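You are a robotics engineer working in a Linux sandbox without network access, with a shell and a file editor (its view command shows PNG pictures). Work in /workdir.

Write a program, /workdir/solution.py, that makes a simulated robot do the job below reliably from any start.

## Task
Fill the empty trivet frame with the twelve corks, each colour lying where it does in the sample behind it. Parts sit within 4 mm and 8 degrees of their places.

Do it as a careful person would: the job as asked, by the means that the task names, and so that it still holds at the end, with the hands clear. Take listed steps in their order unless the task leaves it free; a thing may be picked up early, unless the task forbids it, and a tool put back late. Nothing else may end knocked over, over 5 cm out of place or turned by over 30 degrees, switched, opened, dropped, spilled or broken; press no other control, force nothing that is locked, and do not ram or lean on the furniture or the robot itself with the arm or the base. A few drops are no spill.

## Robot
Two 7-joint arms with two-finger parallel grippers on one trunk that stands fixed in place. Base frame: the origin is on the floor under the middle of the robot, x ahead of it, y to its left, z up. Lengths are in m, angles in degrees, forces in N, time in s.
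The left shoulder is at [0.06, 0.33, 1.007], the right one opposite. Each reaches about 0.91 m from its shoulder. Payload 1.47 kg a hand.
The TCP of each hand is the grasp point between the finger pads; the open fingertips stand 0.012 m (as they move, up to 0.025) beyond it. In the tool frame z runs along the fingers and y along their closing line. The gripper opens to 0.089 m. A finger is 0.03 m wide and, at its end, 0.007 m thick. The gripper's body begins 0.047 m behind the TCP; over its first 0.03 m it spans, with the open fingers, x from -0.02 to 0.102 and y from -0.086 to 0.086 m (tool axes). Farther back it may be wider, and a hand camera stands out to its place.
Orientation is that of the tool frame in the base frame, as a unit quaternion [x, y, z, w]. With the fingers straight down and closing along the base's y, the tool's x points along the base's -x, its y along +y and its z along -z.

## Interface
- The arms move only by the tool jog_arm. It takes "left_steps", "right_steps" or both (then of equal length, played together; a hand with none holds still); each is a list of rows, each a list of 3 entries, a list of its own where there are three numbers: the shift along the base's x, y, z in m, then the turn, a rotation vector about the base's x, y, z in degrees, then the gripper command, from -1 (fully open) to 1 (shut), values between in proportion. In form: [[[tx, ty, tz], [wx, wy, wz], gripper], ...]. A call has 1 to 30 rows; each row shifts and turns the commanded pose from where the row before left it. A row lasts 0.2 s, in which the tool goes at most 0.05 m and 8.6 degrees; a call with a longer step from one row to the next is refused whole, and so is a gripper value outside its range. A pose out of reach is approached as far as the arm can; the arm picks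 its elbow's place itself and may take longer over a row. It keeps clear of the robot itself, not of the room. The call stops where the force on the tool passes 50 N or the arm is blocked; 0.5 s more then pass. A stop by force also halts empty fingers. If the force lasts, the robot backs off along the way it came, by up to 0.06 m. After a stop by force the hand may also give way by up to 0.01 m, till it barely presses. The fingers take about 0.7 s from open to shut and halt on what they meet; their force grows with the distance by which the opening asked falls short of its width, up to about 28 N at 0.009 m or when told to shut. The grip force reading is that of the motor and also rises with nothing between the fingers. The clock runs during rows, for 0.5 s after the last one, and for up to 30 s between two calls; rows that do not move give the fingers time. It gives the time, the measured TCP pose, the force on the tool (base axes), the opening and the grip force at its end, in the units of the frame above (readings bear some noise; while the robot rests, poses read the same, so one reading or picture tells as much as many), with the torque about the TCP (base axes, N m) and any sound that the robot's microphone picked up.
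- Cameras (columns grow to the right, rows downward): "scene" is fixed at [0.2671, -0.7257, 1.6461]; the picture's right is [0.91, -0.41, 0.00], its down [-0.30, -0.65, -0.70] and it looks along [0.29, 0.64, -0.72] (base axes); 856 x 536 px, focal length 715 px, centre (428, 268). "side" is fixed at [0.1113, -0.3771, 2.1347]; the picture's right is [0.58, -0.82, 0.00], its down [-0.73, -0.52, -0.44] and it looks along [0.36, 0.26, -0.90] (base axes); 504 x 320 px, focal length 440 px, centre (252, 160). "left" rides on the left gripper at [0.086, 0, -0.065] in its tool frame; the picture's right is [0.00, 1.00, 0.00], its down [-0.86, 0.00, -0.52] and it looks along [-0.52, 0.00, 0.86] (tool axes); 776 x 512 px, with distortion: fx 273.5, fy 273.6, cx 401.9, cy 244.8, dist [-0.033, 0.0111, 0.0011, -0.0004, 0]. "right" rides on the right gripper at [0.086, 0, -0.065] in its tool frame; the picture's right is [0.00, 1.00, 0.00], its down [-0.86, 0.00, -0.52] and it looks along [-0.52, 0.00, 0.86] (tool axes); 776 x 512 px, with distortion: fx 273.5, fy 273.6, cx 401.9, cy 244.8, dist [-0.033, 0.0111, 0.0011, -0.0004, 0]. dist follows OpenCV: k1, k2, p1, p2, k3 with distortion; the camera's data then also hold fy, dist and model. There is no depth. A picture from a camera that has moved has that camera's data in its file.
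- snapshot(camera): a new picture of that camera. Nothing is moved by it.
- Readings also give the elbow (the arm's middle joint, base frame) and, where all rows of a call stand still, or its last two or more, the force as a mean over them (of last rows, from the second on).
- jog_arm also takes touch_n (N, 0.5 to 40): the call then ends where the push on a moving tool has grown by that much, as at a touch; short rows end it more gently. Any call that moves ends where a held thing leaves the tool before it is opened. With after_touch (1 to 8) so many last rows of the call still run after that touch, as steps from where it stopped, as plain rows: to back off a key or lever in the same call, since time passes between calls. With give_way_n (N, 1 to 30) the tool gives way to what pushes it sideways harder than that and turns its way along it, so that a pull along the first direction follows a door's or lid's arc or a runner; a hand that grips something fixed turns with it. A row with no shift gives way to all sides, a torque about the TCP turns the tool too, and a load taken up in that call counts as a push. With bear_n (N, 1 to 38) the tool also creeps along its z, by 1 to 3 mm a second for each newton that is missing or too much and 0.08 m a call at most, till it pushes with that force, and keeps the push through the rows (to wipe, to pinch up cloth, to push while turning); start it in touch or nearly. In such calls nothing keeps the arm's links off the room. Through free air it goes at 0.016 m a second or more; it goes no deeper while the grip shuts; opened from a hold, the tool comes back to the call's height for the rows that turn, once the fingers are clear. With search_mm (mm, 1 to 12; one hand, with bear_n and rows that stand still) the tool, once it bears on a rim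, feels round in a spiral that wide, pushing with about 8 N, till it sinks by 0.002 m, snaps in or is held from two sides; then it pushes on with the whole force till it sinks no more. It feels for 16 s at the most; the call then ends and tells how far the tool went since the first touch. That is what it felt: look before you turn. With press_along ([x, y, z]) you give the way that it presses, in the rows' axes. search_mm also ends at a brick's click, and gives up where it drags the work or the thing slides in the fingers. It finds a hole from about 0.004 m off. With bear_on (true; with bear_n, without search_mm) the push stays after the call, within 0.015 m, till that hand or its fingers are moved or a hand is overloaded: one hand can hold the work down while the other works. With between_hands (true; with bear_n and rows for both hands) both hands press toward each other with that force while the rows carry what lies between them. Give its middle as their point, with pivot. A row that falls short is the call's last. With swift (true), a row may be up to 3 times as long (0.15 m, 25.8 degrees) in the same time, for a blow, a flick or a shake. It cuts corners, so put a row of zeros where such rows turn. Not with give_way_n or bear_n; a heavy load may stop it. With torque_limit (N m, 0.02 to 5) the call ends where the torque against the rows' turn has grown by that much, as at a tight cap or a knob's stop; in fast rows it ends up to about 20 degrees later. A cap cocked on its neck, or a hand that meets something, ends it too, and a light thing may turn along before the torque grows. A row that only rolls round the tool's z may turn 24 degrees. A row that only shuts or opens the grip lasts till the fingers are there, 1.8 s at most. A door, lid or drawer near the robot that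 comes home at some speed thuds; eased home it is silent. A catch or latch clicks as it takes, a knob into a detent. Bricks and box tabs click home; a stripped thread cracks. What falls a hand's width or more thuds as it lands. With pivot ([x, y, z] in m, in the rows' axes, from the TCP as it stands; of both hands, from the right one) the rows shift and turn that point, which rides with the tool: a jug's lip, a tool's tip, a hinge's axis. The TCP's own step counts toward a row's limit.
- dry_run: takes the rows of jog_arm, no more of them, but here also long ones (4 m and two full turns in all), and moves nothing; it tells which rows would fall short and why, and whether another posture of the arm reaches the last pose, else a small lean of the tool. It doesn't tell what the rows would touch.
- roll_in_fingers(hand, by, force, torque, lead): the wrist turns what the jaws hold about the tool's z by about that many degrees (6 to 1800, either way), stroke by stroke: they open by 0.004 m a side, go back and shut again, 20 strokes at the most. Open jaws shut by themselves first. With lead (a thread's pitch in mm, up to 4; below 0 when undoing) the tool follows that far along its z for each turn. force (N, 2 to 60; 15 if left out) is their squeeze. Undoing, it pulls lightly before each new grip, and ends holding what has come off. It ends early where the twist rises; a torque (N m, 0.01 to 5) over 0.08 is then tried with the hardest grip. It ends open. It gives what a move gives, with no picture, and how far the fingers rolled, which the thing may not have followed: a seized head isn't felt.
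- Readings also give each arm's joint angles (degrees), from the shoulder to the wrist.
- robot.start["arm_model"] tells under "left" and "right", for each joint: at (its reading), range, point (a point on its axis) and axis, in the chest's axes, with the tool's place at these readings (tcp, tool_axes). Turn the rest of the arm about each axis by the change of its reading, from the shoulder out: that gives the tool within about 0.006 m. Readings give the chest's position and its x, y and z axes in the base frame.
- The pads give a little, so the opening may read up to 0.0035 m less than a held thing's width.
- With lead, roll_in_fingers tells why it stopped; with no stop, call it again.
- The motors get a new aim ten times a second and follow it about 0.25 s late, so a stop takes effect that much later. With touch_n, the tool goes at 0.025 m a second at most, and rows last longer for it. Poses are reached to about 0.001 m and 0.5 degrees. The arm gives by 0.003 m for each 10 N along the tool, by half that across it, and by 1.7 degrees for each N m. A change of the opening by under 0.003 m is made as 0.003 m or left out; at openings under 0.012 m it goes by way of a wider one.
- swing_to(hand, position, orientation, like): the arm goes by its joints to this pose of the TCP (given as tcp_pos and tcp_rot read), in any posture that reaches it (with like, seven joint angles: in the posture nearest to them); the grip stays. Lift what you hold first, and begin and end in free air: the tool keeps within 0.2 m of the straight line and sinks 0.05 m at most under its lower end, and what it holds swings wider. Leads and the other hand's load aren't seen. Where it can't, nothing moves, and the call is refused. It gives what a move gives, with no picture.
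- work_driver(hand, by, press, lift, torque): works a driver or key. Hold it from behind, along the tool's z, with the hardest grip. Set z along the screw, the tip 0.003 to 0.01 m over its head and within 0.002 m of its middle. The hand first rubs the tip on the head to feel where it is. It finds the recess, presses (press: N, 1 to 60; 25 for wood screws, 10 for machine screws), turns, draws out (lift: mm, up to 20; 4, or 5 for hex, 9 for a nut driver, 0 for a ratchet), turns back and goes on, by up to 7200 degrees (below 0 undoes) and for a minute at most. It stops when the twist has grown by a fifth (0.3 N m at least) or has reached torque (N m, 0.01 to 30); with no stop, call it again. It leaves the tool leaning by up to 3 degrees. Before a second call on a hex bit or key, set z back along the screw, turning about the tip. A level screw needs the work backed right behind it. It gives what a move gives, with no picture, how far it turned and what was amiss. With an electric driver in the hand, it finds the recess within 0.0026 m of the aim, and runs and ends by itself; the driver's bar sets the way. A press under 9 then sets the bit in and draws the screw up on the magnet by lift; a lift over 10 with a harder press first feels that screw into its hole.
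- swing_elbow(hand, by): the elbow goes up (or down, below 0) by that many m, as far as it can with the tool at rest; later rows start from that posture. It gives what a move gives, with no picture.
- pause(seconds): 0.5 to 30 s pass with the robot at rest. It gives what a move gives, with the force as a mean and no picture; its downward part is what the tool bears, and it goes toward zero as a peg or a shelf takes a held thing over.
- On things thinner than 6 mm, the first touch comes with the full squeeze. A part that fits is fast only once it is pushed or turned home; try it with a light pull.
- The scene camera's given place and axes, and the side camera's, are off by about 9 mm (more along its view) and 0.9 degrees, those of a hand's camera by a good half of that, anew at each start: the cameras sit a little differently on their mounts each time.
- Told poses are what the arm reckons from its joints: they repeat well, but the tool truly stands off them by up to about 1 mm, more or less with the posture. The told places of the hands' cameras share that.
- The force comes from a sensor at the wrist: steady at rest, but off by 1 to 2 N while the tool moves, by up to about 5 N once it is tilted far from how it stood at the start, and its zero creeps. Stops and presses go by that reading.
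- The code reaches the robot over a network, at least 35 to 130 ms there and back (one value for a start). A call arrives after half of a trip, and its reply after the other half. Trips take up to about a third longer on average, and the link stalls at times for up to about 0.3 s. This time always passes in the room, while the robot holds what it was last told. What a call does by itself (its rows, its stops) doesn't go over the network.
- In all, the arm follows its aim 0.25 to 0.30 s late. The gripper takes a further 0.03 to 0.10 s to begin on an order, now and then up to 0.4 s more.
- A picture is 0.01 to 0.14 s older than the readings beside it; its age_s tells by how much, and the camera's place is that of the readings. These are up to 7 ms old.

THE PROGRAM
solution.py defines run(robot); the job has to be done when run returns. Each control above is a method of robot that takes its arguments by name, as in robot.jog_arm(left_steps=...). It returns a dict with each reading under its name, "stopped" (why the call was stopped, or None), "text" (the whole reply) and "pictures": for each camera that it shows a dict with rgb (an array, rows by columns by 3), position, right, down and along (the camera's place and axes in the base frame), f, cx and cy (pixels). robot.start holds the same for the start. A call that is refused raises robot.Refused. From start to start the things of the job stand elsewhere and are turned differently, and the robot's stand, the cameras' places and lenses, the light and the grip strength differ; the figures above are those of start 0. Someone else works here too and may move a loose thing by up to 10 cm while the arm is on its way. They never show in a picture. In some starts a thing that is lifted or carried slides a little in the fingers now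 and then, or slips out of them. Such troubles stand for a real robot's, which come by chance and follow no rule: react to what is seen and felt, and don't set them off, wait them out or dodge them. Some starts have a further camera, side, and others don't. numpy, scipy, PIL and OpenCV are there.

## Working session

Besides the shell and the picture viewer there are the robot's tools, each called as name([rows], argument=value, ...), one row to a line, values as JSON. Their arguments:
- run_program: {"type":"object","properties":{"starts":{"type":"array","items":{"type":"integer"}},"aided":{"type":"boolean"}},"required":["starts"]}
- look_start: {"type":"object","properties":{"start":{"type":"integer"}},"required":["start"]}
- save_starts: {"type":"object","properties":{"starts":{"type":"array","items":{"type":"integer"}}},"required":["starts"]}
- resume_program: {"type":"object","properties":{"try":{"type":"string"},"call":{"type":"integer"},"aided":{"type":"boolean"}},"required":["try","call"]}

Start 0 reads:
time: 0.0
left_tcp_pos: [0.4312, 0.1681, 1.0022]
left_tcp_rot: [0.0, 1.0, 0.001, 0.0]
left_contact_force: [0.0, 0.0, 0.0]
left_ft_torque: [0.0, 0.0, 0.0]
left_finger_gap: 0.0888
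left_gripper_force: 0.1
left_joint angles: [39.1, -14.1, -14.1, 125.4, -3.7, 68.4, -153.3]
left_elbow: [0.0511, 0.354, 1.3041]
right_tcp_pos: [0.3375, -0.6189, 1.0084]
right_tcp_rot: [0.0, 1.0, 0.0, 0.001]
right_contact_force: [0.0, 0.0, 0.0]
right_ft_torque: [0.0, 0.0, 0.0]
right_finger_gap: 0.0888
right_gripper_force: 0.1
right_joint angles: [-42.7, -14.7, -3.1, 125.4, -0.8, 69.2, 134.6]
right_elbow: [0.0411, -0.3163, 1.3039]
chest position: [-0.0001, -0.0, 1.0069]
chest axes: [[1.0, -0.0002, 0.0], [0.0002, 1.0, 0.0], [0.0, 0.0, 1.0]]
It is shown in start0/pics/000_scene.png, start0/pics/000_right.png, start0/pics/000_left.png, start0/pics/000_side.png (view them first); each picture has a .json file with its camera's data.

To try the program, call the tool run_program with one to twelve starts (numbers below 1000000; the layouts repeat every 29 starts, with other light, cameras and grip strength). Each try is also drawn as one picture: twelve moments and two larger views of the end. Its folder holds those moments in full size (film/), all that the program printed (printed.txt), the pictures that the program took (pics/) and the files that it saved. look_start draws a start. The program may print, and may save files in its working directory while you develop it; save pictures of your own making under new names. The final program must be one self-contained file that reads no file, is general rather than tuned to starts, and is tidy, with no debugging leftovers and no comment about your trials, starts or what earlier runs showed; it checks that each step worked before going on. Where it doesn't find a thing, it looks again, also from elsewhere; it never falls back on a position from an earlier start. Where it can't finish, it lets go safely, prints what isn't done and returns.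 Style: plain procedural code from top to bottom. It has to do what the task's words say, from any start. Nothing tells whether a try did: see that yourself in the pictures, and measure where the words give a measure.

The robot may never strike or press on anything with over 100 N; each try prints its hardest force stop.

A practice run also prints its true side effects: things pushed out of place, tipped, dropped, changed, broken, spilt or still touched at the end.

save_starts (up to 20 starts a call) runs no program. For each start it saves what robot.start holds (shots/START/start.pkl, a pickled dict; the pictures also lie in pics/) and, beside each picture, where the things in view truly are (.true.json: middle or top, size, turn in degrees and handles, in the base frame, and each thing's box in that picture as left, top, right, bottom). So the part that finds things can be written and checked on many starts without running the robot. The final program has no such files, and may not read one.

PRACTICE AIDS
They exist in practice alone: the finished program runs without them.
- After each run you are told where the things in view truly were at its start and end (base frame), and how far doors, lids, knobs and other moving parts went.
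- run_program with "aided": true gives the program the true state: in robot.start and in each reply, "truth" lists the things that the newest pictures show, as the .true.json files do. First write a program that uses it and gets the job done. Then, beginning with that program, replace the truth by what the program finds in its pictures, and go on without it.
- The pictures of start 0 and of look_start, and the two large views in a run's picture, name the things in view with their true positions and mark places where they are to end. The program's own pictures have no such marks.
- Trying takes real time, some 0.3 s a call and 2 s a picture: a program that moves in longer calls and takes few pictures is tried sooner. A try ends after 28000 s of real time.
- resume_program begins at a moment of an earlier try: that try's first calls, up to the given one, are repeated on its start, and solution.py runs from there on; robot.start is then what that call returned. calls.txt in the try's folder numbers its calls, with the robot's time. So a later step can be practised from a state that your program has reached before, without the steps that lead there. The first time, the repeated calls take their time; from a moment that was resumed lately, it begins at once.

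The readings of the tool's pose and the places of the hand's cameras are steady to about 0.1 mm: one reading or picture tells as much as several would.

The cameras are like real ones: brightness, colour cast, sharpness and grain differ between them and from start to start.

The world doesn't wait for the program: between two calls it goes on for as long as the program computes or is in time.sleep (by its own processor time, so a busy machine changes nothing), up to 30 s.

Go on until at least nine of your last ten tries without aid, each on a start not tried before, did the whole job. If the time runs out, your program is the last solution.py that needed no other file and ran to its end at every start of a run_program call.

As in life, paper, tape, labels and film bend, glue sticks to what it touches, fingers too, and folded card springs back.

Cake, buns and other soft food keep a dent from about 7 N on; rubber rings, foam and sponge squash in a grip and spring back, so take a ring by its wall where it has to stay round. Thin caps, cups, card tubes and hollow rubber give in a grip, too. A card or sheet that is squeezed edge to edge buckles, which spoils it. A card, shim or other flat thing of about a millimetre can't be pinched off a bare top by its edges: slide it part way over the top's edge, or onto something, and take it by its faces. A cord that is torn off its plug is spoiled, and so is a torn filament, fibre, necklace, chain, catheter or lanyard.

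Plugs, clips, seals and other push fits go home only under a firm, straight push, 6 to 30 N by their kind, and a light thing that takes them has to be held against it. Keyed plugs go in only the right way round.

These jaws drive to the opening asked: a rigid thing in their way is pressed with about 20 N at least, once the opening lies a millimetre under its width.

```bash
cd /workdir; ls -laR . | head -50; cat start0/pics/*.json; nproc; free -g
```

```text
.:
total 16
drwxr-xr-x  4 agent agent 4096 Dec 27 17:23 .
drwxr-xr-x 22 root  root  4096 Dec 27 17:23 ..
drwxr-xr-x  2 agent agent 4096 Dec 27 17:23 pics
drwxr-xr-x  3 agent agent 4096 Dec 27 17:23 start0

./pics:
total 8
drwxr-xr-x 2 agent agent 4096 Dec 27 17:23 .
drwxr-xr-x 4 agent agent 4096 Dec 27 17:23 ..

./start0:
total 12
drwxr-xr-x 3 agent agent 4096 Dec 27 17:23 .
drwxr-xr-x 4 agent agent 4096 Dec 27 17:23 ..
drwxr-xr-x 2 agent agent 4096 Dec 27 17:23 pics

./start0/pics:
total 1964
drwxr-xr-x 2 agent agent   4096 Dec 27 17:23 .
drwxr-xr-x 3 agent agent   4096 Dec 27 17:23 ..
-rw-r--r-- 1 agent agent    270 Jan  1  1970 000_left.json
-rw-r--r-- 1 agent agent 514486 Jan  1  1970 000_left.png
-rw-r--r-- 1 agent agent    274 Jan  1  1970 000_right.json
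-rw-r--r-- 1 agent agent 464577 Jan  1  1970 000_right.png
-rw-r--r-- 1 agent agent    198 Jan  1  1970 000_scene.json
-rw-r--r-- 1 agent agent 689398 Jan  1  1970 000_scene.png
-rw-r--r-- 1 agent agent    199 Jan  1  1970 000_side.json
-rw-r--r-- 1 agent agent 310531 Jan  1  1970 000_side.png
{"position": [0.3454, 0.1681, 1.0661], "right": [0.0002, 1.0, -0.0004], "down": [0.8566, -0.0, 0.516], "along": [0.516, -0.0005, -0.8566], "f": 273.5, "cx": 401.9, "cy": 244.8, "fy": 273.6, "dist": [-0.033, 0.0111, 0.0011, -0.0004, 0], "model": "radial", "age_s": 0.108}{"position": [0.2514, -0.6189, 1.0726], "right": [0.0001, 1.0, -0.002], "down": [0.8555, 0.0009, 0.5178], "along": [0.5178, -0.0018, -0.8555], "f": 273.5, "cx": 401.9, "cy": 244.8, "fy": 273.6, "dist": [-0.033, 0.0111, 0.0011, -0.0004, 0], "model": "radial", "age_s": 0.134}{"position": [0.2671, -0.7257, 1.6461], "right": [0.911, -0.4123, 0.0], "down": [-0.2953, -0.6526, -0.6978], "along": [0.2877, 0.6357, -0.7163], "f": 715.2, "cx": 428.0, "cy": 268.0, "age_s": 0.135}{"position": [0.1113, -0.3771, 2.1347], "right": [0.5778, -0.8162, 0.0], "down": [-0.7314, -0.5178, -0.4438], "along": [0.3622, 0.2564, -0.8961], "f": 439.6, "cx": 252.0, "cy": 160.0, "age_s": 0.133}2
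               total        used        free      shared  buff/cache   available
Mem:               3           0           3           0           0           3
Swap:              0           0           0
```

View /workdir/start0/pics/000_scene.png

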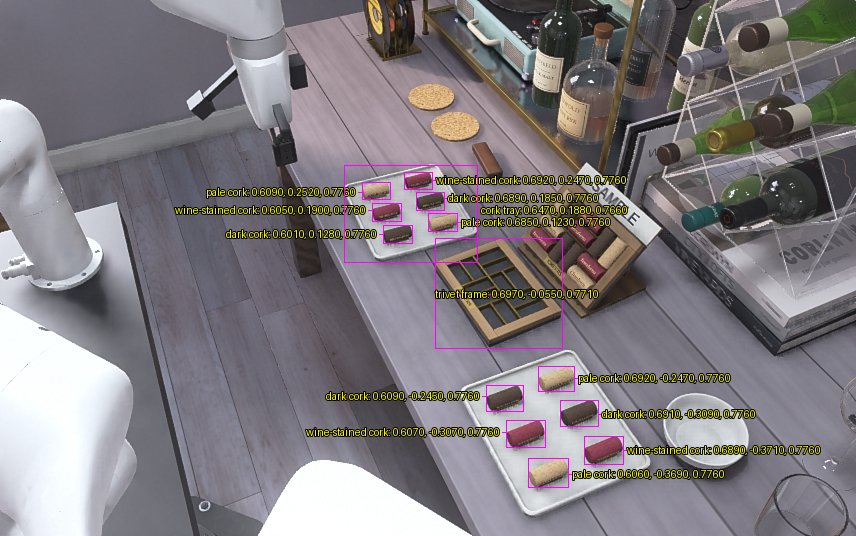

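View /workdir/start0/pics/000_right.png

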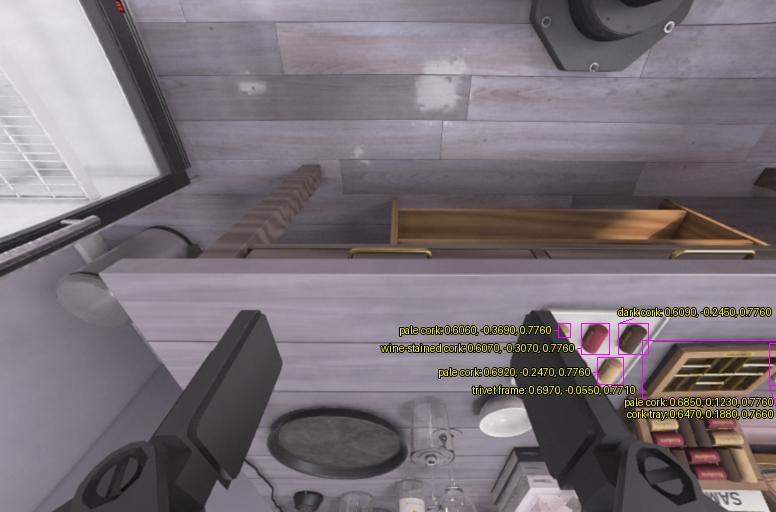

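View /workdir/start0/pics/000_left.png

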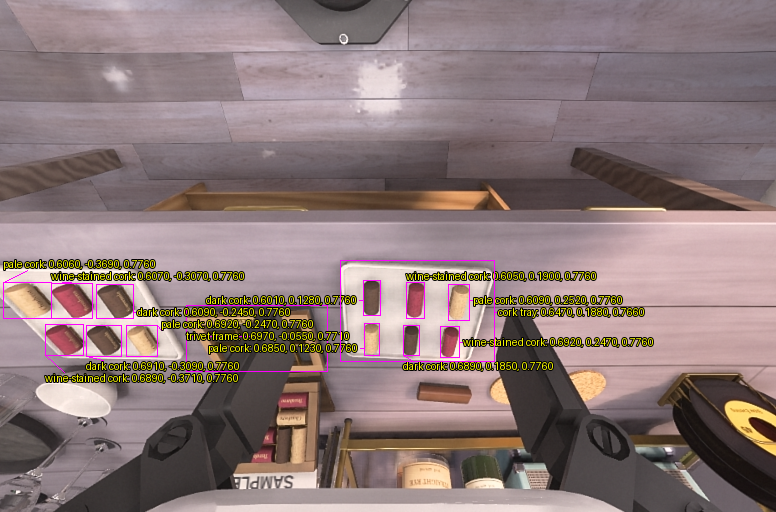

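View /workdir/start0/pics/000_side.png

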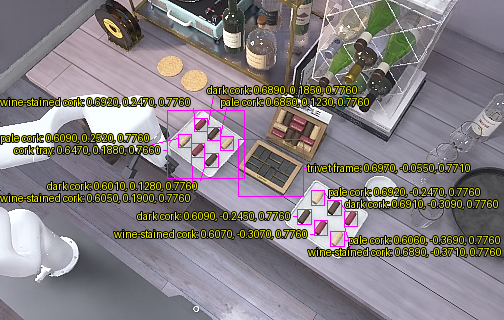

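save_starts(starts=[0,1,2,3,4,5,6,7,8,9,10,11,12,13,14])

```text
shots/0: start.pkl, pics/000_scene.true.json, pics/000_right.true.json, pics/000_left.true.json, pics/000_side.true.json
shots/1: start.pkl, pics/000_scene.true.json, pics/000_right.true.json, pics/000_left.true.json, pics/000_side.true.json
shots/2: start.pkl, pics/000_scene.true.json, pics/000_right.true.json, pics/000_left.true.json, pics/000_side.true.json
shots/3: start.pkl, pics/000_scene.true.json, pics/000_right.true.json, pics/000_left.true.json, pics/000_side.true.json
shots/4: start.pkl, pics/000_scene.true.json, pics/000_right.true.json, pics/000_left.true.json, pics/000_side.true.json
shots/5: start.pkl, pics/000_scene.true.json, pics/000_right.true.json, pics/000_left.true.json, pics/000_side.true.json
shots/6: start.pkl, pics/000_scene.true.json, pics/000_right.true.json, pics/000_left.true.json, pics/000_side.true.json
shots/7: start.pkl, pics/000_scene.true.json, pics/000_right.true.json, pics/000_left.true.json, pics/000_side.true.json
shots/8: start.pkl, pics/000_scene.true.json, pics/000_right.true.json, pics/000_left.true.json, pics/000_side.true.json
shots/9: start.pkl, pics/000_scene.true.json, pics/000_right.true.json, pics/000_left.true.json, pics/000_side.true.json
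shots/10: start.pkl, pics/000_scene.true.json, pics/000_right.true.json, pics/000_left.true.json, pics/000_side.true.json
shots/11: start.pkl, pics/000_scene.true.json, pics/000_right.true.json, pics/000_left.true.json, pics/000_side.true.json
shots/12: start.pkl, pics/000_scene.true.json, pics/000_right.true.json, pics/000_left.true.json, pics/000_side.true.json
shots/13: start.pkl, pics/000_scene.true.json, pics/000_right.true.json, pics/000_left.true.json, pics/000_side.true.json
shots/14: start.pkl, pics/000_scene.true.json, pics/000_right.true.json, pics/000_left.true.json, pics/000_side.true.json
```

```bash
cd /workdir; ls shots/0 shots/0/pics; cat shots/0/pics/000_scene.true.json; echo; python3 -c "
import pickle
d=pickle.load(open('shots/0/start.pkl','rb'))
for k,v in d.items():
    if k=='pictures':
        for c,p in v.items(): print(c,{a:(b if a!='rgb' else b.shape) for a,b in p.items()})
    else: print(k,repr(v))
"; python3 -c "import cv2,scipy,numpy,sys;print(cv2.__version__,scipy.__version__,numpy.__version__,sys.version)"; pip list 2>/dev/null
```

```text
shots/0:
pics
start.pkl

shots/0/pics:
000_left.json
000_left.png
000_left.true.json
000_right.json
000_right.png
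000_right.true.json
000_scene.json
000_scene.png
000_scene.true.json
000_side.json
000_side.png
000_side.true.json
{"time_s": 0.0, "things": [{"name": "trivet frame", "centre": [0.697, -0.055, 0.771], "size": [0.182, 0.131, 0.022], "yaw": -88.0, "tilt": 0, "foot_top_z": [0.76, 0.782], "box": [435, 238, 562, 348]}, {"name": "wine-stained cork", "centre": [0.607, -0.307, 0.776], "size": [0.022, 0.022, 0.048], "yaw": -91.0, "tilt": 90, "foot_top_z": [0.765, 0.787], "box": [506, 420, 545, 447]}, {"name": "pale cork", "centre": [0.609, 0.252, 0.776], "size": [0.022, 0.022, 0.048], "yaw": -94.0, "tilt": 90, "foot_top_z": [0.765, 0.787], "box": [362, 182, 390, 199]}, {"name": "dark cork", "centre": [0.691, -0.309, 0.776], "size": [0.022, 0.022, 0.048], "yaw": -91.0, "tilt": 90, "foot_top_z": [0.765, 0.787], "box": [560, 400, 598, 426]}, {"name": "dark cork", "centre": [0.601, 0.128, 0.776], "size": [0.022, 0.022, 0.048], "yaw": -94.0, "tilt": 90, "foot_top_z": [0.765, 0.787], "box": [383, 225, 412, 243]}, {"name": "pale cork", "centre": [0.685, 0.123, 0.776], "size": [0.022, 0.022, 0.048], "yaw": -94.0, "tilt": 90, "foot_top_z": [0.765, 0.787], "box": [428, 213, 457, 231]}, {"name": "wine-stained cork", "centre": [0.692, 0.247, 0.776], "size": [0.022, 0.022, 0.048], "yaw": -94.0, "tilt": 90, "foot_top_z": [0.765, 0.787], "box": [404, 172, 432, 189]}, {"name": "pale cork", "centre": [0.606, -0.369, 0.776], "size": [0.022, 0.022, 0.048], "yaw": -91.0, "tilt": 90, "foot_top_z": [0.765, 0.787], "box": [528, 458, 568, 487]}, {"name": "dark cork", "centre": [0.609, -0.245, 0.776], "size": [0.022, 0.022, 0.048], "yaw": -91.0, "tilt": 90, "foot_top_z": [0.765, 0.787], "box": [486, 385, 523, 411]}, {"name": "wine-stained cork", "centre": [0.605, 0.19, 0.776], "size": [0.022, 0.022, 0.048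], "yaw": -94.0, "tilt": 90, "foot_top_z": [0.765, 0.787], "box": [372, 203, 401, 221]}, {"name": "wine-stained cork", "centre": [0.689, -0.371, 0.776], "size": [0.022, 0.022, 0.048], "yaw": -91.0, "tilt": 90, "foot_top_z": [0.765, 0.787], "box": [584, 436, 623, 464]}, {"name": "dark cork", "centre": [0.689, 0.185, 0.776], "size": [0.022, 0.022, 0.048], "yaw": -94.0, "tilt": 90, "foot_top_z": [0.765, 0.787], "box": [416, 192, 444, 210]}, {"name": "pale cork", "centre": [0.692, -0.247, 0.776], "size": [0.022, 0.022, 0.048], "yaw": -91.0, "tilt": 90, "foot_top_z": [0.765, 0.787], "box": [538, 366, 574, 391]}, {"name": "cork tray", "centre": [0.647, 0.188, 0.766], "size": [0.21, 0.19, 0.012], "yaw": -94.0, "tilt": 0, "foot_top_z": [0.76, 0.772], "box": [344, 165, 477, 262]}]}
stopped None
text 'time: 0.0\nleft_tcp_pos: [0.4312, 0.1681, 1.0022]\nleft_tcp_rot: [0.0, 1.0, 0.001, 0.0]\nleft_contact_force: [0.0, 0.0, 0.0]\nleft_ft_torque: [0.0, 0.0, 0.0]\nleft_finger_gap: 0.0888\nleft_gripper_force: 0.1\nleft_joint angles: [39.1, -14.1, -14.1, 125.4, -3.7, 68.4, -153.3]\nleft_elbow: [0.0511, 0.354, 1.3041]\nright_tcp_pos: [0.3375, -0.6189, 1.0084]\nright_tcp_rot: [0.0, 1.0, 0.0, 0.001]\nright_contact_force: [0.0, 0.0, 0.0]\nright_ft_torque: [0.0, 0.0, 0.0]\nright_finger_gap: 0.0888\nright_gripper_force: 0.1\nright_joint angles: [-42.7, -14.7, -3.1, 125.4, -0.8, 69.2, 134.6]\nright_elbow: [0.0411, -0.3163, 1.3039]\nchest position: [-0.0001, -0.0, 1.0069]\nchest axes: [[1.0, -0.0002, 0.0], [0.0002, 1.0, 0.0], [0.0, 0.0, 1.0]]'
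time 0.0
left_tcp_pos [0.4312, 0.1681, 1.0022]
left_tcp_rot [0.0, 1.0, 0.001, 0.0]
left_contact_force [0.0, 0.0, 0.0]
left_ft_torque [0.0, 0.0, 0.0]
left_finger_gap 0.0888
left_gripper_force 0.1
left_joint angles [39.1, -14.1, -14.1, 125.4, -3.7, 68.4, -153.3]
left_elbow [0.0511, 0.354, 1.3041]
right_tcp_pos [0.3375, -0.6189, 1.0084]
right_tcp_rot [0.0, 1.0, 0.0, 0.001]
right_contact_force [0.0, 0.0, 0.0]
right_ft_torque [0.0, 0.0, 0.0]
right_finger_gap 0.0888
right_gripper_force 0.1
right_joint angles [-42.7, -14.7, -3.1, 125.4, -0.8, 69.2, 134.6]
right_elbow [0.0411, -0.3163, 1.3039]
chest position [-0.0001, -0.0, 1.0069]
chest axes [[1.0, -0.0002, 0.0], [0.0002, 1.0, 0.0], [0.0, 0.0, 1.0]]
scene {'position': array([ 0.2671, -0.7257,  1.6461]), 'right': array([ 0.911 , -0.4123,  0.    ]), 'down': array([-0.2953, -0.6526, -0.6978]), 'along': array([ 0.2877,  0.6357, -0.7163]), 'f': 715.2, 'cx': 428.0, 'cy': 268.0, 'age_s': 0.135, 'rgb': (536, 856, 3)}
right {'position': array([ 0.2514, -0.6189,  1.0726]), 'right': array([ 1.e-04,  1.e+00, -2.e-03]), 'down': array([0.8555, 0.0009, 0.5178]), 'along': array([ 0.5178, -0.0018, -0.8555]), 'f': 273.5, 'cx': 401.9, 'cy': 244.8, 'fy': 273.6, 'dist': array([-0.033 ,  0.0111,  0.0011, -0.0004,  0.    ]), 'model': 'radial', 'age_s': 0.134, 'rgb': (512, 776, 3)}
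left {'position': array([0.3454, 0.1681, 1.0661]), 'right': array([ 2.e-04,  1.e+00, -4.e-04]), 'down': array([ 0.8566, -0.    ,  0.516 ]), 'along': array([ 5.160e-01, -5.000e-04, -8.566e-01]), 'f': 273.5, 'cx': 401.9, 'cy': 244.8, 'fy': 273.6, 'dist': array([-0.033 ,  0.0111,  0.0011, -0.0004,  0.    ]), 'model': 'radial', 'age_s': 0.108, 'rgb': (512, 776, 3)}
side {'position': array([ 0.1113, -0.3771,  2.1347]), 'right': array([ 0.5778, -0.8162,  0.    ]), 'down': array([-0.7314, -0.5178, -0.4438]), 'along': array([ 0.3622,  0.2564, -0.8961]), 'f': 439.6, 'cx': 252.0, 'cy': 160.0, 'age_s': 0.133, 'rgb': (320, 504, 3)}
arm_model {'left': {'at': [39.08, -14.07, -14.15, 125.36, -3.71, 68.38, -153.31], 'range': [[-175.0, 175.0], [-116.0, 118.0], [-175.0, 175.0], [-3.0, 181.0], [-175.0, 175.0], [-95.0, 178.0], [-175.0, 175.0]], 'point': [[0.06, 0.33, 0.0], [0.06, 0.33, 0.0], [0.0047, 0.3749, 0.2842], [0.0511, 0.3537, 0.2966], [0.3633, 0.2024, 0.242], [0.3633, 0.2024, 0.242], [0.4311, 0.1683, 0.145]], 'axis': [[0.0, 0.0, -1.0], [0.6304, 0.7763, 0.0], [0.1887, -0.1532, -0.97], [0.4272, 0.9022, -0.0594], [-0.8303, 0.4174, 0.3692], [0.4494, 0.8933, 0.0007], [0.0003, -0.001, 1.0]], 'slides': [False, False, False, False, False, False, False], 'tcp': [0.4311, 0.1684, -0.0048], 'tool_axes': [[-1.0, 0.0003, 0.0003], [0.0003, 1.0, 0.001], [-0.0003, 0.001, -1.0]]}, 'right': {'at': [-42.73, -14.71, -3.11, 125.39, -0.8, 69.21, 134.57], 'range': [[-175.0, 175.0], [-116.0, 118.0], [-175.0, 175.0], [-3.0, 181.0], [-175.0, 175.0], [-95.0, 178.0], [-175.0, 175.0]], 'point': [[0.06, -0.33, 0.0], [0.06, -0.33, 0.0], [0.0053, -0.2795, 0.2834], [0.0406, -0.316, 0.2967], [0.2839, -0.5646, 0.2482], [0.2839, -0.5646, 0.2482], [0.3374, -0.6188, 0.1513]], 'axis': [[0.0, 0.0, 1.0], [0.6785, 0.7346, 0.0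], [-0.1866, 0.1723, 0.9672], [0.716, 0.698, 0.0138], [0.6565, -0.6665, -0.3534], [0.7126, 0.7016, 0.0007], [0.0017, -0.0007, -1.0]], 'slides': [False, False, False, False, False, False, False], 'tcp': [0.3376, -0.6189, 0.0015], 'tool_axes': [[-1.0, 0.0003, -0.0017], [0.0003, 1.0, -0.0007], [0.0017, -0.0007, -1.0]]}}
4.12.0 1.16.1 2.3.5 3.13.15 (main, Aug  5 2026, 12:25:43) [GCC 15.3.0]
```

View /workdir/shots/0/pics/000_scene.png

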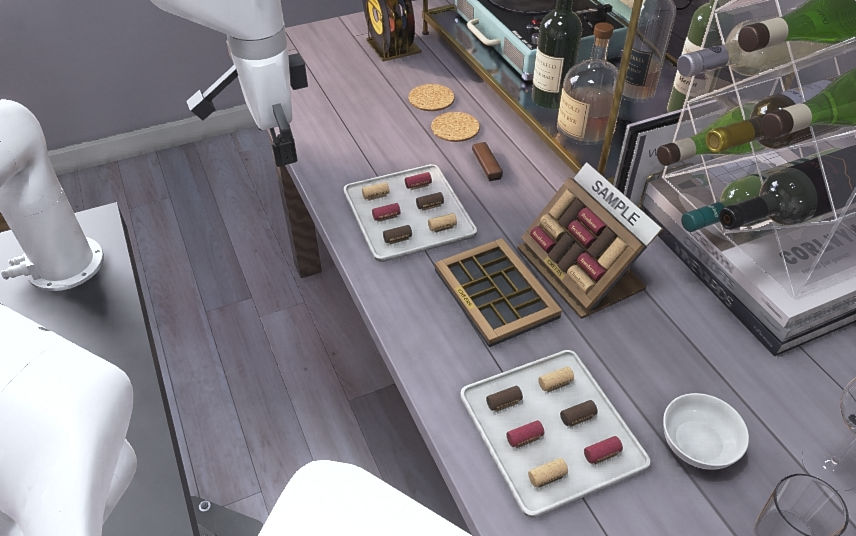

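save_starts(starts=[15,16,17,18,19])

```text
shots/15: start.pkl, pics/000_scene.true.json, pics/000_right.true.json, pics/000_left.true.json, pics/000_side.true.json
shots/16: start.pkl, pics/000_scene.true.json, pics/000_right.true.json, pics/000_left.true.json, pics/000_side.true.json
shots/17: start.pkl, pics/000_scene.true.json, pics/000_right.true.json, pics/000_left.true.json, pics/000_side.true.json
shots/18: start.pkl, pics/000_scene.true.json, pics/000_right.true.json, pics/000_left.true.json, pics/000_side.true.json
shots/19: start.pkl, pics/000_scene.true.json, pics/000_right.true.json, pics/000_left.true.json, pics/000_side.true.json
```

```bash
cd /workdir; mkdir -p dev; cat > dev/mont.py <<'E'
import cv2,numpy as np,json,pickle
ims=[]
for s in range(20):
    im=cv2.imread(f'shots/{s}/pics/000_scene.png')
    im=cv2.resize(im,(642,402),interpolation=cv2.INTER_AREA)
    cv2.putText(im,str(s),(5,30),0,1,(0,255,255),2)
    ims.append(im)
for k in range(0,20,9):
    g=ims[k:k+9]
    while len(g)<9:g.append(np.zeros_like(ims[0]))
    cv2.imwrite(f'dev/m{k//9}.png',np.vstack([np.hstack(g[i*3:i*3+3]) for i in range(3)]))
im=cv2.imread('shots/0/pics/000_scene.png')[150:360,420:680]
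cv2.imwrite('dev/z.png',cv2.resize(im,None,fx=5,fy=5,interpolation=cv2.INTER_CUBIC))
for s in range(20):
    d=pickle.load(open(f'shots/{s}/start.pkl','rb'))
    print('---',s,list(d['pictures']),d['left_tcp_pos'],d['right_tcp_pos'],d['pictures']['scene']['position'],d['pictures']['scene']['rgb'].shape, d['pictures']['left']['f'])
    T={}
    for c in d['pictures']:
        for t in json.load(open(f'shots/{s}/pics/000_{c}.true.json'))['things']:
            T[(t['name'],tuple(t['centre']))]=t
    for t in T.values():
        if 'cork' not in t['name'] or 'tray' in t['name']: print('  ',t['name'],t['centre'],t['size'],t['yaw'],t['foot_top_z'])
    cs=[t for t in T.values() if t['name'].endswith('cork')]
    print('  ',len(cs),set(tuple(t['size']) for t in cs),sorted((t['name'][0],t['centre'][0],t['centre'][1],t['yaw']) for t in cs))
E
python3 dev/mont.py
```

```text
--- 0 ['scene', 'right', 'left', 'side'] [0.4312, 0.1681, 1.0022] [0.3375, -0.6189, 1.0084] [ 0.2671 -0.7257  1.6461] (536, 856, 3) 273.5
   trivet frame [0.697, -0.055, 0.771] [0.182, 0.131, 0.022] -88.0 [0.76, 0.782]
   cork tray [0.647, 0.188, 0.766] [0.21, 0.19, 0.012] -94.0 [0.76, 0.772]
   12 {(0.022, 0.022, 0.048)} [('d', 0.601, 0.128, -94.0), ('d', 0.609, -0.245, -91.0), ('d', 0.689, 0.185, -94.0), ('d', 0.691, -0.309, -91.0), ('p', 0.606, -0.369, -91.0), ('p', 0.609, 0.252, -94.0), ('p', 0.685, 0.123, -94.0), ('p', 0.692, -0.247, -91.0), ('w', 0.605, 0.19, -94.0), ('w', 0.607, -0.307, -91.0), ('w', 0.689, -0.371, -91.0), ('w', 0.692, 0.247, -94.0)]
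--- 1 ['scene', 'right', 'left', 'side'] [0.446, 0.125, 1.0444] [0.4495, -0.3174, 1.027] [ 0.8778 -0.5952  1.4952] (536, 856, 3) 273.5
   trivet frame [0.657, -0.115, 0.771] [0.182, 0.131, 0.022] -92.0 [0.76, 0.782]
   cork tray [0.6, -0.35, 0.766] [0.21, 0.19, 0.012] -89.0 [0.76, 0.772]
   cork tray [0.577, 0.115, 0.766] [0.21, 0.19, 0.012] -89.0 [0.76, 0.772]
   dip dish [0.77, -0.46, 0.78] [0.11, 0.107, 0.04] -90.0 [0.76, 0.8]
   12 {(0.022, 0.022, 0.048)} [('d', 0.536, 0.053, -89.0), ('d', 0.557, -0.288, -89.0), ('d', 0.619, 0.116, -89.0), ('d', 0.642, -0.349, -89.0), ('p', 0.535, 0.177, -89.0), ('p', 0.559, -0.412, -89.0), ('p', 0.62, 0.054, -89.0), ('p', 0.641, -0.287, -89.0), ('w', 0.535, 0.115, -89.0), ('w', 0.558, -0.35, -89.0), ('w', 0.619, 0.178, -89.0), ('w', 0.643, -0.411, -89.0)]
--- 2 ['scene', 'right', 'left', 'side'] [0.331, 0.6251, 1.0166] [0.4639, -0.6517, 1.101] [ 0.1913 -0.6391  1.7973] (536, 856, 3) 273.5
   trivet frame [0.69, 0.03, 0.771] [0.182, 0.131, 0.022] -90.0 [0.76, 0.782]
   12 {(0.022, 0.022, 0.048)} [('d', 0.581, 0.221, -89.0), ('d', 0.6, -0.159, -89.0), ('d', 0.664, 0.284, -89.0), ('d', 0.685, -0.219, -89.0), ('p', 0.579, 0.345, -89.0), ('p', 0.602, -0.283, -89.0), ('p', 0.665, 0.222, -89.0), ('p', 0.684, -0.157, -89.0), ('w', 0.58, 0.283, -89.0), ('w', 0.601, -0.221, -89.0), ('w', 0.663, 0.346, -89.0), ('w', 0.686, -0.281, -89.0)]
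--- 3 ['scene', 'right', 'left', 'side'] [0.4308, 0.1691, 1.0543] [0.4276, -0.1767, 1.0649] [ 0.7568 -0.4322  1.6007] (536, 856, 3) 273.5
   trivet frame [0.657, -0.033, 0.771] [0.182, 0.131, 0.022] -84.0 [0.76, 0.782]
   cork tray [0.57, 0.199, 0.766] [0.21, 0.19, 0.012] -90.0 [0.76, 0.772]
   cork tray [0.593, -0.254, 0.766] [0.21, 0.19, 0.012] -92.0 [0.76, 0.772]
   12 {(0.022, 0.022, 0.048)} [('d', 0.528, 0.137, -90.0), ('d', 0.554, -0.191, -92.0), ('d', 0.612, 0.199, -90.0), ('d', 0.635, -0.256, -92.0), ('p', 0.527, 0.261, -90.0), ('p', 0.549, -0.315, -92.0), ('p', 0.612, 0.137, -90.0), ('p', 0.638, -0.194, -92.0), ('w', 0.528, 0.199, -90.0), ('w', 0.551, -0.253, -92.0), ('w', 0.611, 0.261, -90.0), ('w', 0.633, -0.318, -92.0)]
--- 4 ['scene', 'right', 'left', 'side'] [0.4366, 0.1534, 1.0404] [0.3652, -0.1415, 1.1022] [ 0.3326 -0.6712  1.4207] (536, 856, 3) 273.5
   trivet frame [0.586, -0.016, 0.771] [0.182, 0.131, 0.022] -83.0 [0.76, 0.782]
   cork tray [0.528, 0.23, 0.766] [0.21, 0.19, 0.012] -84.0 [0.76, 0.772]
   cork tray [0.538, -0.26, 0.766] [0.21, 0.19, 0.012] -97.0 [0.76, 0.772]
   record brush [0.74, 0.3, 0.771] [0.1, 0.03, 0.022] -98.0 [0.76, 0.782]
   12 {(0.022, 0.022, 0.048)} [('d', 0.493, 0.164, -84.0), ('d', 0.503, -0.194, -97.0), ('d', 0.57, 0.235, -84.0), ('d', 0.579, -0.265, -97.0), ('p', 0.48, 0.287, -84.0), ('p', 0.489, -0.317, -97.0), ('p', 0.577, 0.173, -84.0), ('p', 0.587, -0.204, -97.0), ('w', 0.487, 0.226, -84.0), ('w', 0.496, -0.255, -97.0), ('w', 0.563, 0.296, -84.0), ('w', 0.572, -0.327, -97.0)]
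--- 5 ['scene', 'right', 'left', 'side'] [0.3918, 0.5546, 1.0968] [0.4429, -0.2354, 1.0579] [0.1561 0.5942 1.6656] (536, 856, 3) 273.5
   trivet frame [0.69, -0.12, 0.771] [0.182, 0.131, 0.022] -90.0 [0.76, 0.782]
   cork tray [0.65, -0.379, 0.766] [0.21, 0.19, 0.012] -92.0 [0.76, 0.772]
   12 {(0.022, 0.022, 0.048)} [('d', 0.588, 0.064, -96.0), ('d', 0.611, -0.315, -92.0), ('d', 0.679, 0.116, -96.0), ('d', 0.692, -0.38, -92.0), ('p', 0.602, 0.187, -96.0), ('p', 0.606, -0.439, -92.0), ('p', 0.672, 0.054, -96.0), ('p', 0.695, -0.318, -92.0), ('w', 0.595, 0.125, -96.0), ('w', 0.608, -0.377, -92.0), ('w', 0.686, 0.178, -96.0), ('w', 0.69, -0.442, -92.0)]
--- 6 ['scene', 'right', 'left', 'side'] [0.4282, 0.3338, 1.0037] [0.3815, -0.0893, 1.0798] [0.7938 0.5231 1.5859] (536, 856, 3) 273.5
   trivet frame [0.641, 0.094, 0.771] [0.182, 0.131, 0.022] -90.0 [0.76, 0.782]
   cork tray [0.574, 0.321, 0.766] [0.21, 0.19, 0.012] -88.0 [0.76, 0.772]
   cork tray [0.598, -0.164, 0.766] [0.21, 0.19, 0.012] -93.0 [0.76, 0.772]
   record brush [0.79, 0.4, 0.771] [0.1, 0.03, 0.022] -98.0 [0.76, 0.782]
   12 {(0.022, 0.022, 0.048)} [('d', 0.534, 0.258, -88.0), ('d', 0.56, -0.099, -93.0), ('d', 0.616, 0.323, -88.0), ('d', 0.64, -0.166, -93.0), ('p', 0.529, 0.381, -88.0), ('p', 0.553, -0.223, -93.0), ('p', 0.618, 0.261, -88.0), ('p', 0.644, -0.104, -93.0), ('w', 0.532, 0.319, -88.0), ('w', 0.557, -0.161, -93.0), ('w', 0.613, 0.385, -88.0), ('w', 0.637, -0.228, -93.0)]
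--- 7 ['scene', 'right', 'left', 'side'] [0.379, 0.0977, 1.0968] [0.4071, -0.2197, 1.0807] [0.289  0.5021 1.4888] (536, 856, 3) 273.5
   trivet frame [0.64, -0.07, 0.771] [0.182, 0.131, 0.022] -90.0 [0.76, 0.782]
   cork tray [0.575, -0.315, 0.766] [0.21, 0.19, 0.012] -84.0 [0.76, 0.772]
   cork tray [0.582, 0.171, 0.766] [0.21, 0.19, 0.012] -104.0 [0.76, 0.772]
   12 {(0.022, 0.022, 0.048)} [('d', 0.526, 0.121, -104.0), ('d', 0.527, -0.258, -84.0), ('d', 0.617, -0.311, -84.0), ('d', 0.623, 0.16, -104.0), ('p', 0.54, -0.381, -84.0), ('p', 0.557, 0.241, -104.0), ('p', 0.608, 0.1, -104.0), ('p', 0.61, -0.249, -84.0), ('w', 0.533, -0.32, -84.0), ('w', 0.541, 0.181, -104.0), ('w', 0.624, -0.372, -84.0), ('w', 0.638, 0.22, -104.0)]
--- 8 ['scene', 'right', 'left', 'side'] [0.4236, 0.2541, 1.0991] [0.4609, -0.6554, 1.0629] [0.5229 0.6758 1.5314] (536, 856, 3) 273.5
   trivet frame [0.74, 0.03, 0.771] [0.182, 0.131, 0.022] -90.0 [0.76, 0.782]
   cork tray [0.714, 0.269, 0.766] [0.21, 0.19, 0.012] -89.0 [0.76, 0.772]
   12 {(0.022, 0.022, 0.048)} [('d', 0.647, -0.148, -91.0), ('d', 0.673, 0.206, -89.0), ('d', 0.73, -0.212, -91.0), ('d', 0.756, 0.27, -89.0), ('p', 0.645, -0.272, -91.0), ('p', 0.67, 0.33, -89.0), ('p', 0.731, -0.15, -91.0), ('p', 0.757, 0.208, -89.0), ('w', 0.646, -0.21, -91.0), ('w', 0.672, 0.268, -89.0), ('w', 0.729, -0.274, -91.0), ('w', 0.754, 0.332, -89.0)]
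--- 9 ['scene', 'right', 'left', 'side'] [0.4845, 0.1136, 1.0396] [0.3955, -0.2394, 1.1018] [ 0.4153 -0.7215  1.421 ] (536, 856, 3) 273.5
   trivet frame [0.59, -0.093, 0.771] [0.182, 0.131, 0.022] -92.0 [0.76, 0.782]
   cork tray [0.553, 0.166, 0.766] [0.21, 0.19, 0.012] -86.0 [0.76, 0.772]
   sample trivet [0.757, -0.022, 0.831] [0.182, 0.132, 0.142] -78.0 [0.76, 0.902]
   cork tray [0.55, -0.31, 0.766] [0.21, 0.19, 0.012] -90.0 [0.76, 0.772]
   12 {(0.022, 0.022, 0.048)} [('d', 0.508, -0.248, -90.0), ('d', 0.515, 0.102, -86.0), ('d', 0.592, -0.31, -90.0), ('d', 0.595, 0.169, -86.0), ('p', 0.506, 0.225, -86.0), ('p', 0.508, -0.372, -90.0), ('p', 0.592, -0.248, -90.0), ('p', 0.599, 0.108, -86.0), ('w', 0.508, -0.31, -90.0), ('w', 0.511, 0.163, -86.0), ('w', 0.59, 0.231, -86.0), ('w', 0.592, -0.372, -90.0)]
--- 10 ['scene', 'right', 'left', 'side'] [0.4126, 0.2092, 1.0608] [0.4441, -0.1297, 1.0058] [0.2512 0.7284 1.336 ] (536, 856, 3) 273.5
   trivet frame [0.551, 0.029, 0.771] [0.182, 0.131, 0.022] -81.0 [0.76, 0.782]
   cork tray [0.5, -0.196, 0.766] [0.21, 0.19, 0.012] -93.0 [0.76, 0.772]
   cork tray [0.485, 0.266, 0.766] [0.21, 0.19, 0.012] -81.0 [0.76, 0.772]
   dip dish [0.67, -0.31, 0.78] [0.11, 0.107, 0.04] -90.0 [0.76, 0.8]
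   12 {(0.022, 0.022, 0.048)} [('d', 0.453, 0.198, -81.0), ('d', 0.461, -0.132, -93.0), ('d', 0.527, 0.272, -81.0), ('d', 0.542, -0.198, -93.0), ('p', 0.434, 0.321, -81.0), ('p', 0.455, -0.256, -93.0), ('p', 0.536, 0.211, -81.0), ('p', 0.545, -0.136, -93.0), ('w', 0.444, 0.26, -81.0), ('w', 0.458, -0.194, -93.0), ('w', 0.517, 0.334, -81.0), ('w', 0.539, -0.26, -93.0)]
--- 11 ['scene', 'right', 'left', 'side'] [0.4095, 0.2146, 1.0419] [0.4612, -0.655, 1.0293] [ 0.1875 -0.7118  1.614 ] (536, 856, 3) 273.5
   trivet frame [0.738, 0.04, 0.771] [0.182, 0.131, 0.022] -91.0 [0.76, 0.782]
   cork tray [0.679, 0.269, 0.766] [0.21, 0.19, 0.012] -89.0 [0.76, 0.772]
   12 {(0.022, 0.022, 0.048)} [('d', 0.638, 0.206, -89.0), ('d', 0.652, -0.156, -93.0), ('d', 0.721, 0.27, -89.0), ('d', 0.733, -0.221, -93.0), ('p', 0.635, 0.33, -89.0), ('p', 0.646, -0.279, -93.0), ('p', 0.722, 0.208, -89.0), ('p', 0.736, -0.159, -93.0), ('w', 0.637, 0.268, -89.0), ('w', 0.649, -0.217, -93.0), ('w', 0.719, 0.332, -89.0), ('w', 0.73, -0.283, -93.0)]
--- 12 ['scene', 'right', 'left', 'side'] [0.4583, 0.6591, 1.0771] [0.433, -0.1642, 1.0687] [-0.0378  0.769   1.4215] (536, 856, 3) 273.5
   trivet frame [0.687, -0.055, 0.771] [0.182, 0.131, 0.022] -88.0 [0.76, 0.782]
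   cork tray [0.647, -0.311, 0.766] [0.21, 0.19, 0.012] -88.0 [0.76, 0.772]
   12 {(0.022, 0.022, 0.048)} [('d', 0.595, 0.121, -91.0), ('d', 0.603, -0.251, -88.0), ('d', 0.68, 0.181, -91.0), ('d', 0.689, -0.309, -88.0), ('p', 0.598, 0.245, -91.0), ('p', 0.608, -0.375, -88.0), ('p', 0.679, 0.119, -91.0), ('p', 0.686, -0.247, -88.0), ('w', 0.596, 0.183, -91.0), ('w', 0.605, -0.313, -88.0), ('w', 0.682, 0.243, -91.0), ('w', 0.692, -0.371, -88.0)]
--- 13 ['scene', 'right', 'left', 'side'] [0.4021, 0.2293, 1.057] [0.3842, -0.0771, 1.0991] [0.7549 0.543  1.5599] (536, 856, 3) 273.5
   trivet frame [0.594, 0.072, 0.771] [0.182, 0.131, 0.022] -87.0 [0.76, 0.782]
   cork tray [0.541, 0.321, 0.766] [0.21, 0.19, 0.012] -98.0 [0.76, 0.772]
   cork tray [0.532, -0.178, 0.766] [0.21, 0.19, 0.012] -92.0 [0.76, 0.772]
   sample trivet [0.749, 0.092, 0.831] [0.182, 0.132, 0.142] -90.0 [0.76, 0.902]
   12 {(0.022, 0.022, 0.048)} [('d', 0.491, 0.266, -98.0), ('d', 0.493, -0.114, -92.0), ('d', 0.574, -0.179, -92.0), ('d', 0.583, 0.315, -98.0), ('p', 0.487, -0.238, -92.0), ('p', 0.509, 0.389, -98.0), ('p', 0.574, 0.254, -98.0), ('p', 0.577, -0.118, -92.0), ('w', 0.49, -0.176, -92.0), ('w', 0.5, 0.327, -98.0), ('w', 0.571, -0.241, -92.0), ('w', 0.592, 0.376, -98.0)]
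--- 14 ['scene', 'right', 'left', 'side'] [0.3473, 0.6089, 1.0417] [0.4446, -0.6742, 1.0118] [0.1859 0.6622 1.7395] (536, 856, 3) 273.5
   trivet frame [0.743, -0.011, 0.771] [0.182, 0.131, 0.022] -94.0 [0.76, 0.782]
   12 {(0.022, 0.022, 0.048)} [('d', 0.642, -0.186, -87.0), ('d', 0.653, 0.176, -94.0), ('d', 0.73, -0.243, -87.0), ('d', 0.742, 0.232, -94.0), ('p', 0.649, -0.31, -87.0), ('p', 0.662, 0.3, -94.0), ('p', 0.726, -0.181, -87.0), ('p', 0.737, 0.17, -94.0), ('w', 0.646, -0.248, -87.0), ('w', 0.658, 0.238, -94.0), ('w', 0.733, -0.305, -87.0), ('w', 0.746, 0.294, -94.0)]
--- 15 ['scene', 'right', 'left', 'side'] [0.3728, 0.1201, 1.0936] [0.4197, -0.1948, 1.0686] [0.3347 0.5509 1.4281] (536, 856, 3) 273.5
   trivet frame [0.644, -0.08, 0.771] [0.182, 0.131, 0.022] -100.0 [0.76, 0.782]
   cork tray [0.588, -0.321, 0.766] [0.21, 0.19, 0.012] -88.0 [0.76, 0.772]
   cork tray [0.584, 0.157, 0.766] [0.21, 0.19, 0.012] -84.0 [0.76, 0.772]
   12 {(0.022, 0.022, 0.048)} [('d', 0.544, -0.26, -88.0), ('d', 0.549, 0.09, -84.0), ('d', 0.625, 0.161, -84.0), ('d', 0.63, -0.319, -88.0), ('p', 0.535, 0.214, -84.0), ('p', 0.549, -0.384, -88.0), ('p', 0.628, -0.257, -88.0), ('p', 0.632, 0.1, -84.0), ('w', 0.542, 0.152, -84.0), ('w', 0.546, -0.322, -88.0), ('w', 0.619, 0.223, -84.0), ('w', 0.633, -0.381, -88.0)]
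--- 16 ['scene', 'right', 'left', 'side'] [0.4497, 0.2508, 1.0648] [0.3895, -0.558, 1.0667] [ 0.7815 -1.0489  1.7695] (536, 856, 3) 273.5
   trivet frame [0.635, 0.058, 0.771] [0.182, 0.131, 0.022] -93.0 [0.76, 0.782]
   cork tray [0.58, 0.311, 0.766] [0.21, 0.19, 0.012] -77.0 [0.76, 0.772]
   12 {(0.022, 0.022, 0.048)} [('d', 0.553, 0.241, -77.0), ('d', 0.558, -0.098, -90.0), ('d', 0.621, 0.321, -77.0), ('d', 0.642, -0.16, -90.0), ('p', 0.525, 0.362, -77.0), ('p', 0.558, -0.222, -90.0), ('p', 0.635, 0.26, -77.0), ('p', 0.642, -0.098, -90.0), ('w', 0.539, 0.302, -77.0), ('w', 0.558, -0.16, -90.0), ('w', 0.607, 0.381, -77.0), ('w', 0.642, -0.222, -90.0)]
--- 17 ['scene', 'right', 'left', 'side'] [0.3786, 0.0998, 1.1099] [0.4176, -0.1992, 1.0594] [0.2562 0.619  1.363 ] (536, 856, 3) 273.5
   trivet frame [0.537, -0.093, 0.771] [0.182, 0.131, 0.022] -88.0 [0.76, 0.782]
   cork tray [0.472, -0.317, 0.766] [0.21, 0.19, 0.012] -95.0 [0.76, 0.772]
   cork tray [0.484, 0.182, 0.766] [0.21, 0.19, 0.012] -88.0 [0.76, 0.772]
   screw cap [0.812, -0.23, 1.126] [0.033, 0.032, 0.019] 90.0 [1.11, 1.143]
   12 {(0.022, 0.022, 0.048)} [('d', 0.436, -0.252, -95.0), ('d', 0.444, 0.119, -88.0), ('d', 0.514, -0.321, -95.0), ('d', 0.526, 0.184, -88.0), ('p', 0.425, -0.375, -95.0), ('p', 0.44, 0.243, -88.0), ('p', 0.52, -0.259, -95.0), ('p', 0.528, 0.122, -88.0), ('w', 0.43, -0.314, -95.0), ('w', 0.442, 0.181, -88.0), ('w', 0.508, -0.383, -95.0), ('w', 0.524, 0.246, -88.0)]
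--- 18 ['scene', 'right', 'left', 'side'] [0.4444, 0.1303, 1.0287] [0.4239, -0.1844, 1.0781] [ 0.2614 -0.7295  1.3369] (536, 856, 3) 273.5
   trivet frame [0.637, -0.079, 0.771] [0.182, 0.131, 0.022] -84.0 [0.76, 0.782]
   cork tray [0.596, 0.161, 0.766] [0.21, 0.19, 0.012] -93.0 [0.76, 0.772]
   cork tray [0.583, -0.314, 0.766] [0.21, 0.19, 0.012] -96.0 [0.76, 0.772]
   record brush [0.79, 0.25, 0.771] [0.1, 0.03, 0.022] -98.0 [0.76, 0.782]
   12 {(0.022, 0.022, 0.048)} [('d', 0.547, -0.248, -96.0), ('d', 0.551, 0.101, -93.0), ('d', 0.625, -0.318, -96.0), ('d', 0.638, 0.159, -93.0), ('p', 0.535, -0.371, -96.0), ('p', 0.557, 0.225, -93.0), ('p', 0.631, -0.256, -96.0), ('p', 0.635, 0.097, -93.0), ('w', 0.541, -0.31, -96.0), ('w', 0.554, 0.163, -93.0), ('w', 0.619, -0.38, -96.0), ('w', 0.641, 0.221, -93.0)]
--- 19 ['scene', 'right', 'left', 'side'] [0.4434, 0.1314, 1.0524] [0.4207, -0.252, 1.0965] [0.4276 0.5945 1.348 ] (536, 856, 3) 273.5
   trivet frame [0.647, -0.131, 0.771] [0.182, 0.131, 0.022] -91.0 [0.76, 0.782]
   cork tray [0.591, 0.12, 0.766] [0.21, 0.19, 0.012] -88.0 [0.76, 0.772]
   cork tray [0.599, -0.356, 0.766] [0.21, 0.19, 0.012] -88.0 [0.76, 0.772]
   12 {(0.022, 0.022, 0.048)} [('d', 0.551, 0.057, -88.0), ('d', 0.555, -0.296, -88.0), ('d', 0.633, 0.122, -88.0), ('d', 0.641, -0.355, -88.0), ('p', 0.547, 0.181, -88.0), ('p', 0.559, -0.42, -88.0), ('p', 0.635, 0.06, -88.0), ('p', 0.639, -0.293, -88.0), ('w', 0.549, 0.119, -88.0), ('w', 0.557, -0.358, -88.0), ('w', 0.631, 0.183, -88.0), ('w', 0.643, -0.417, -88.0)]
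```

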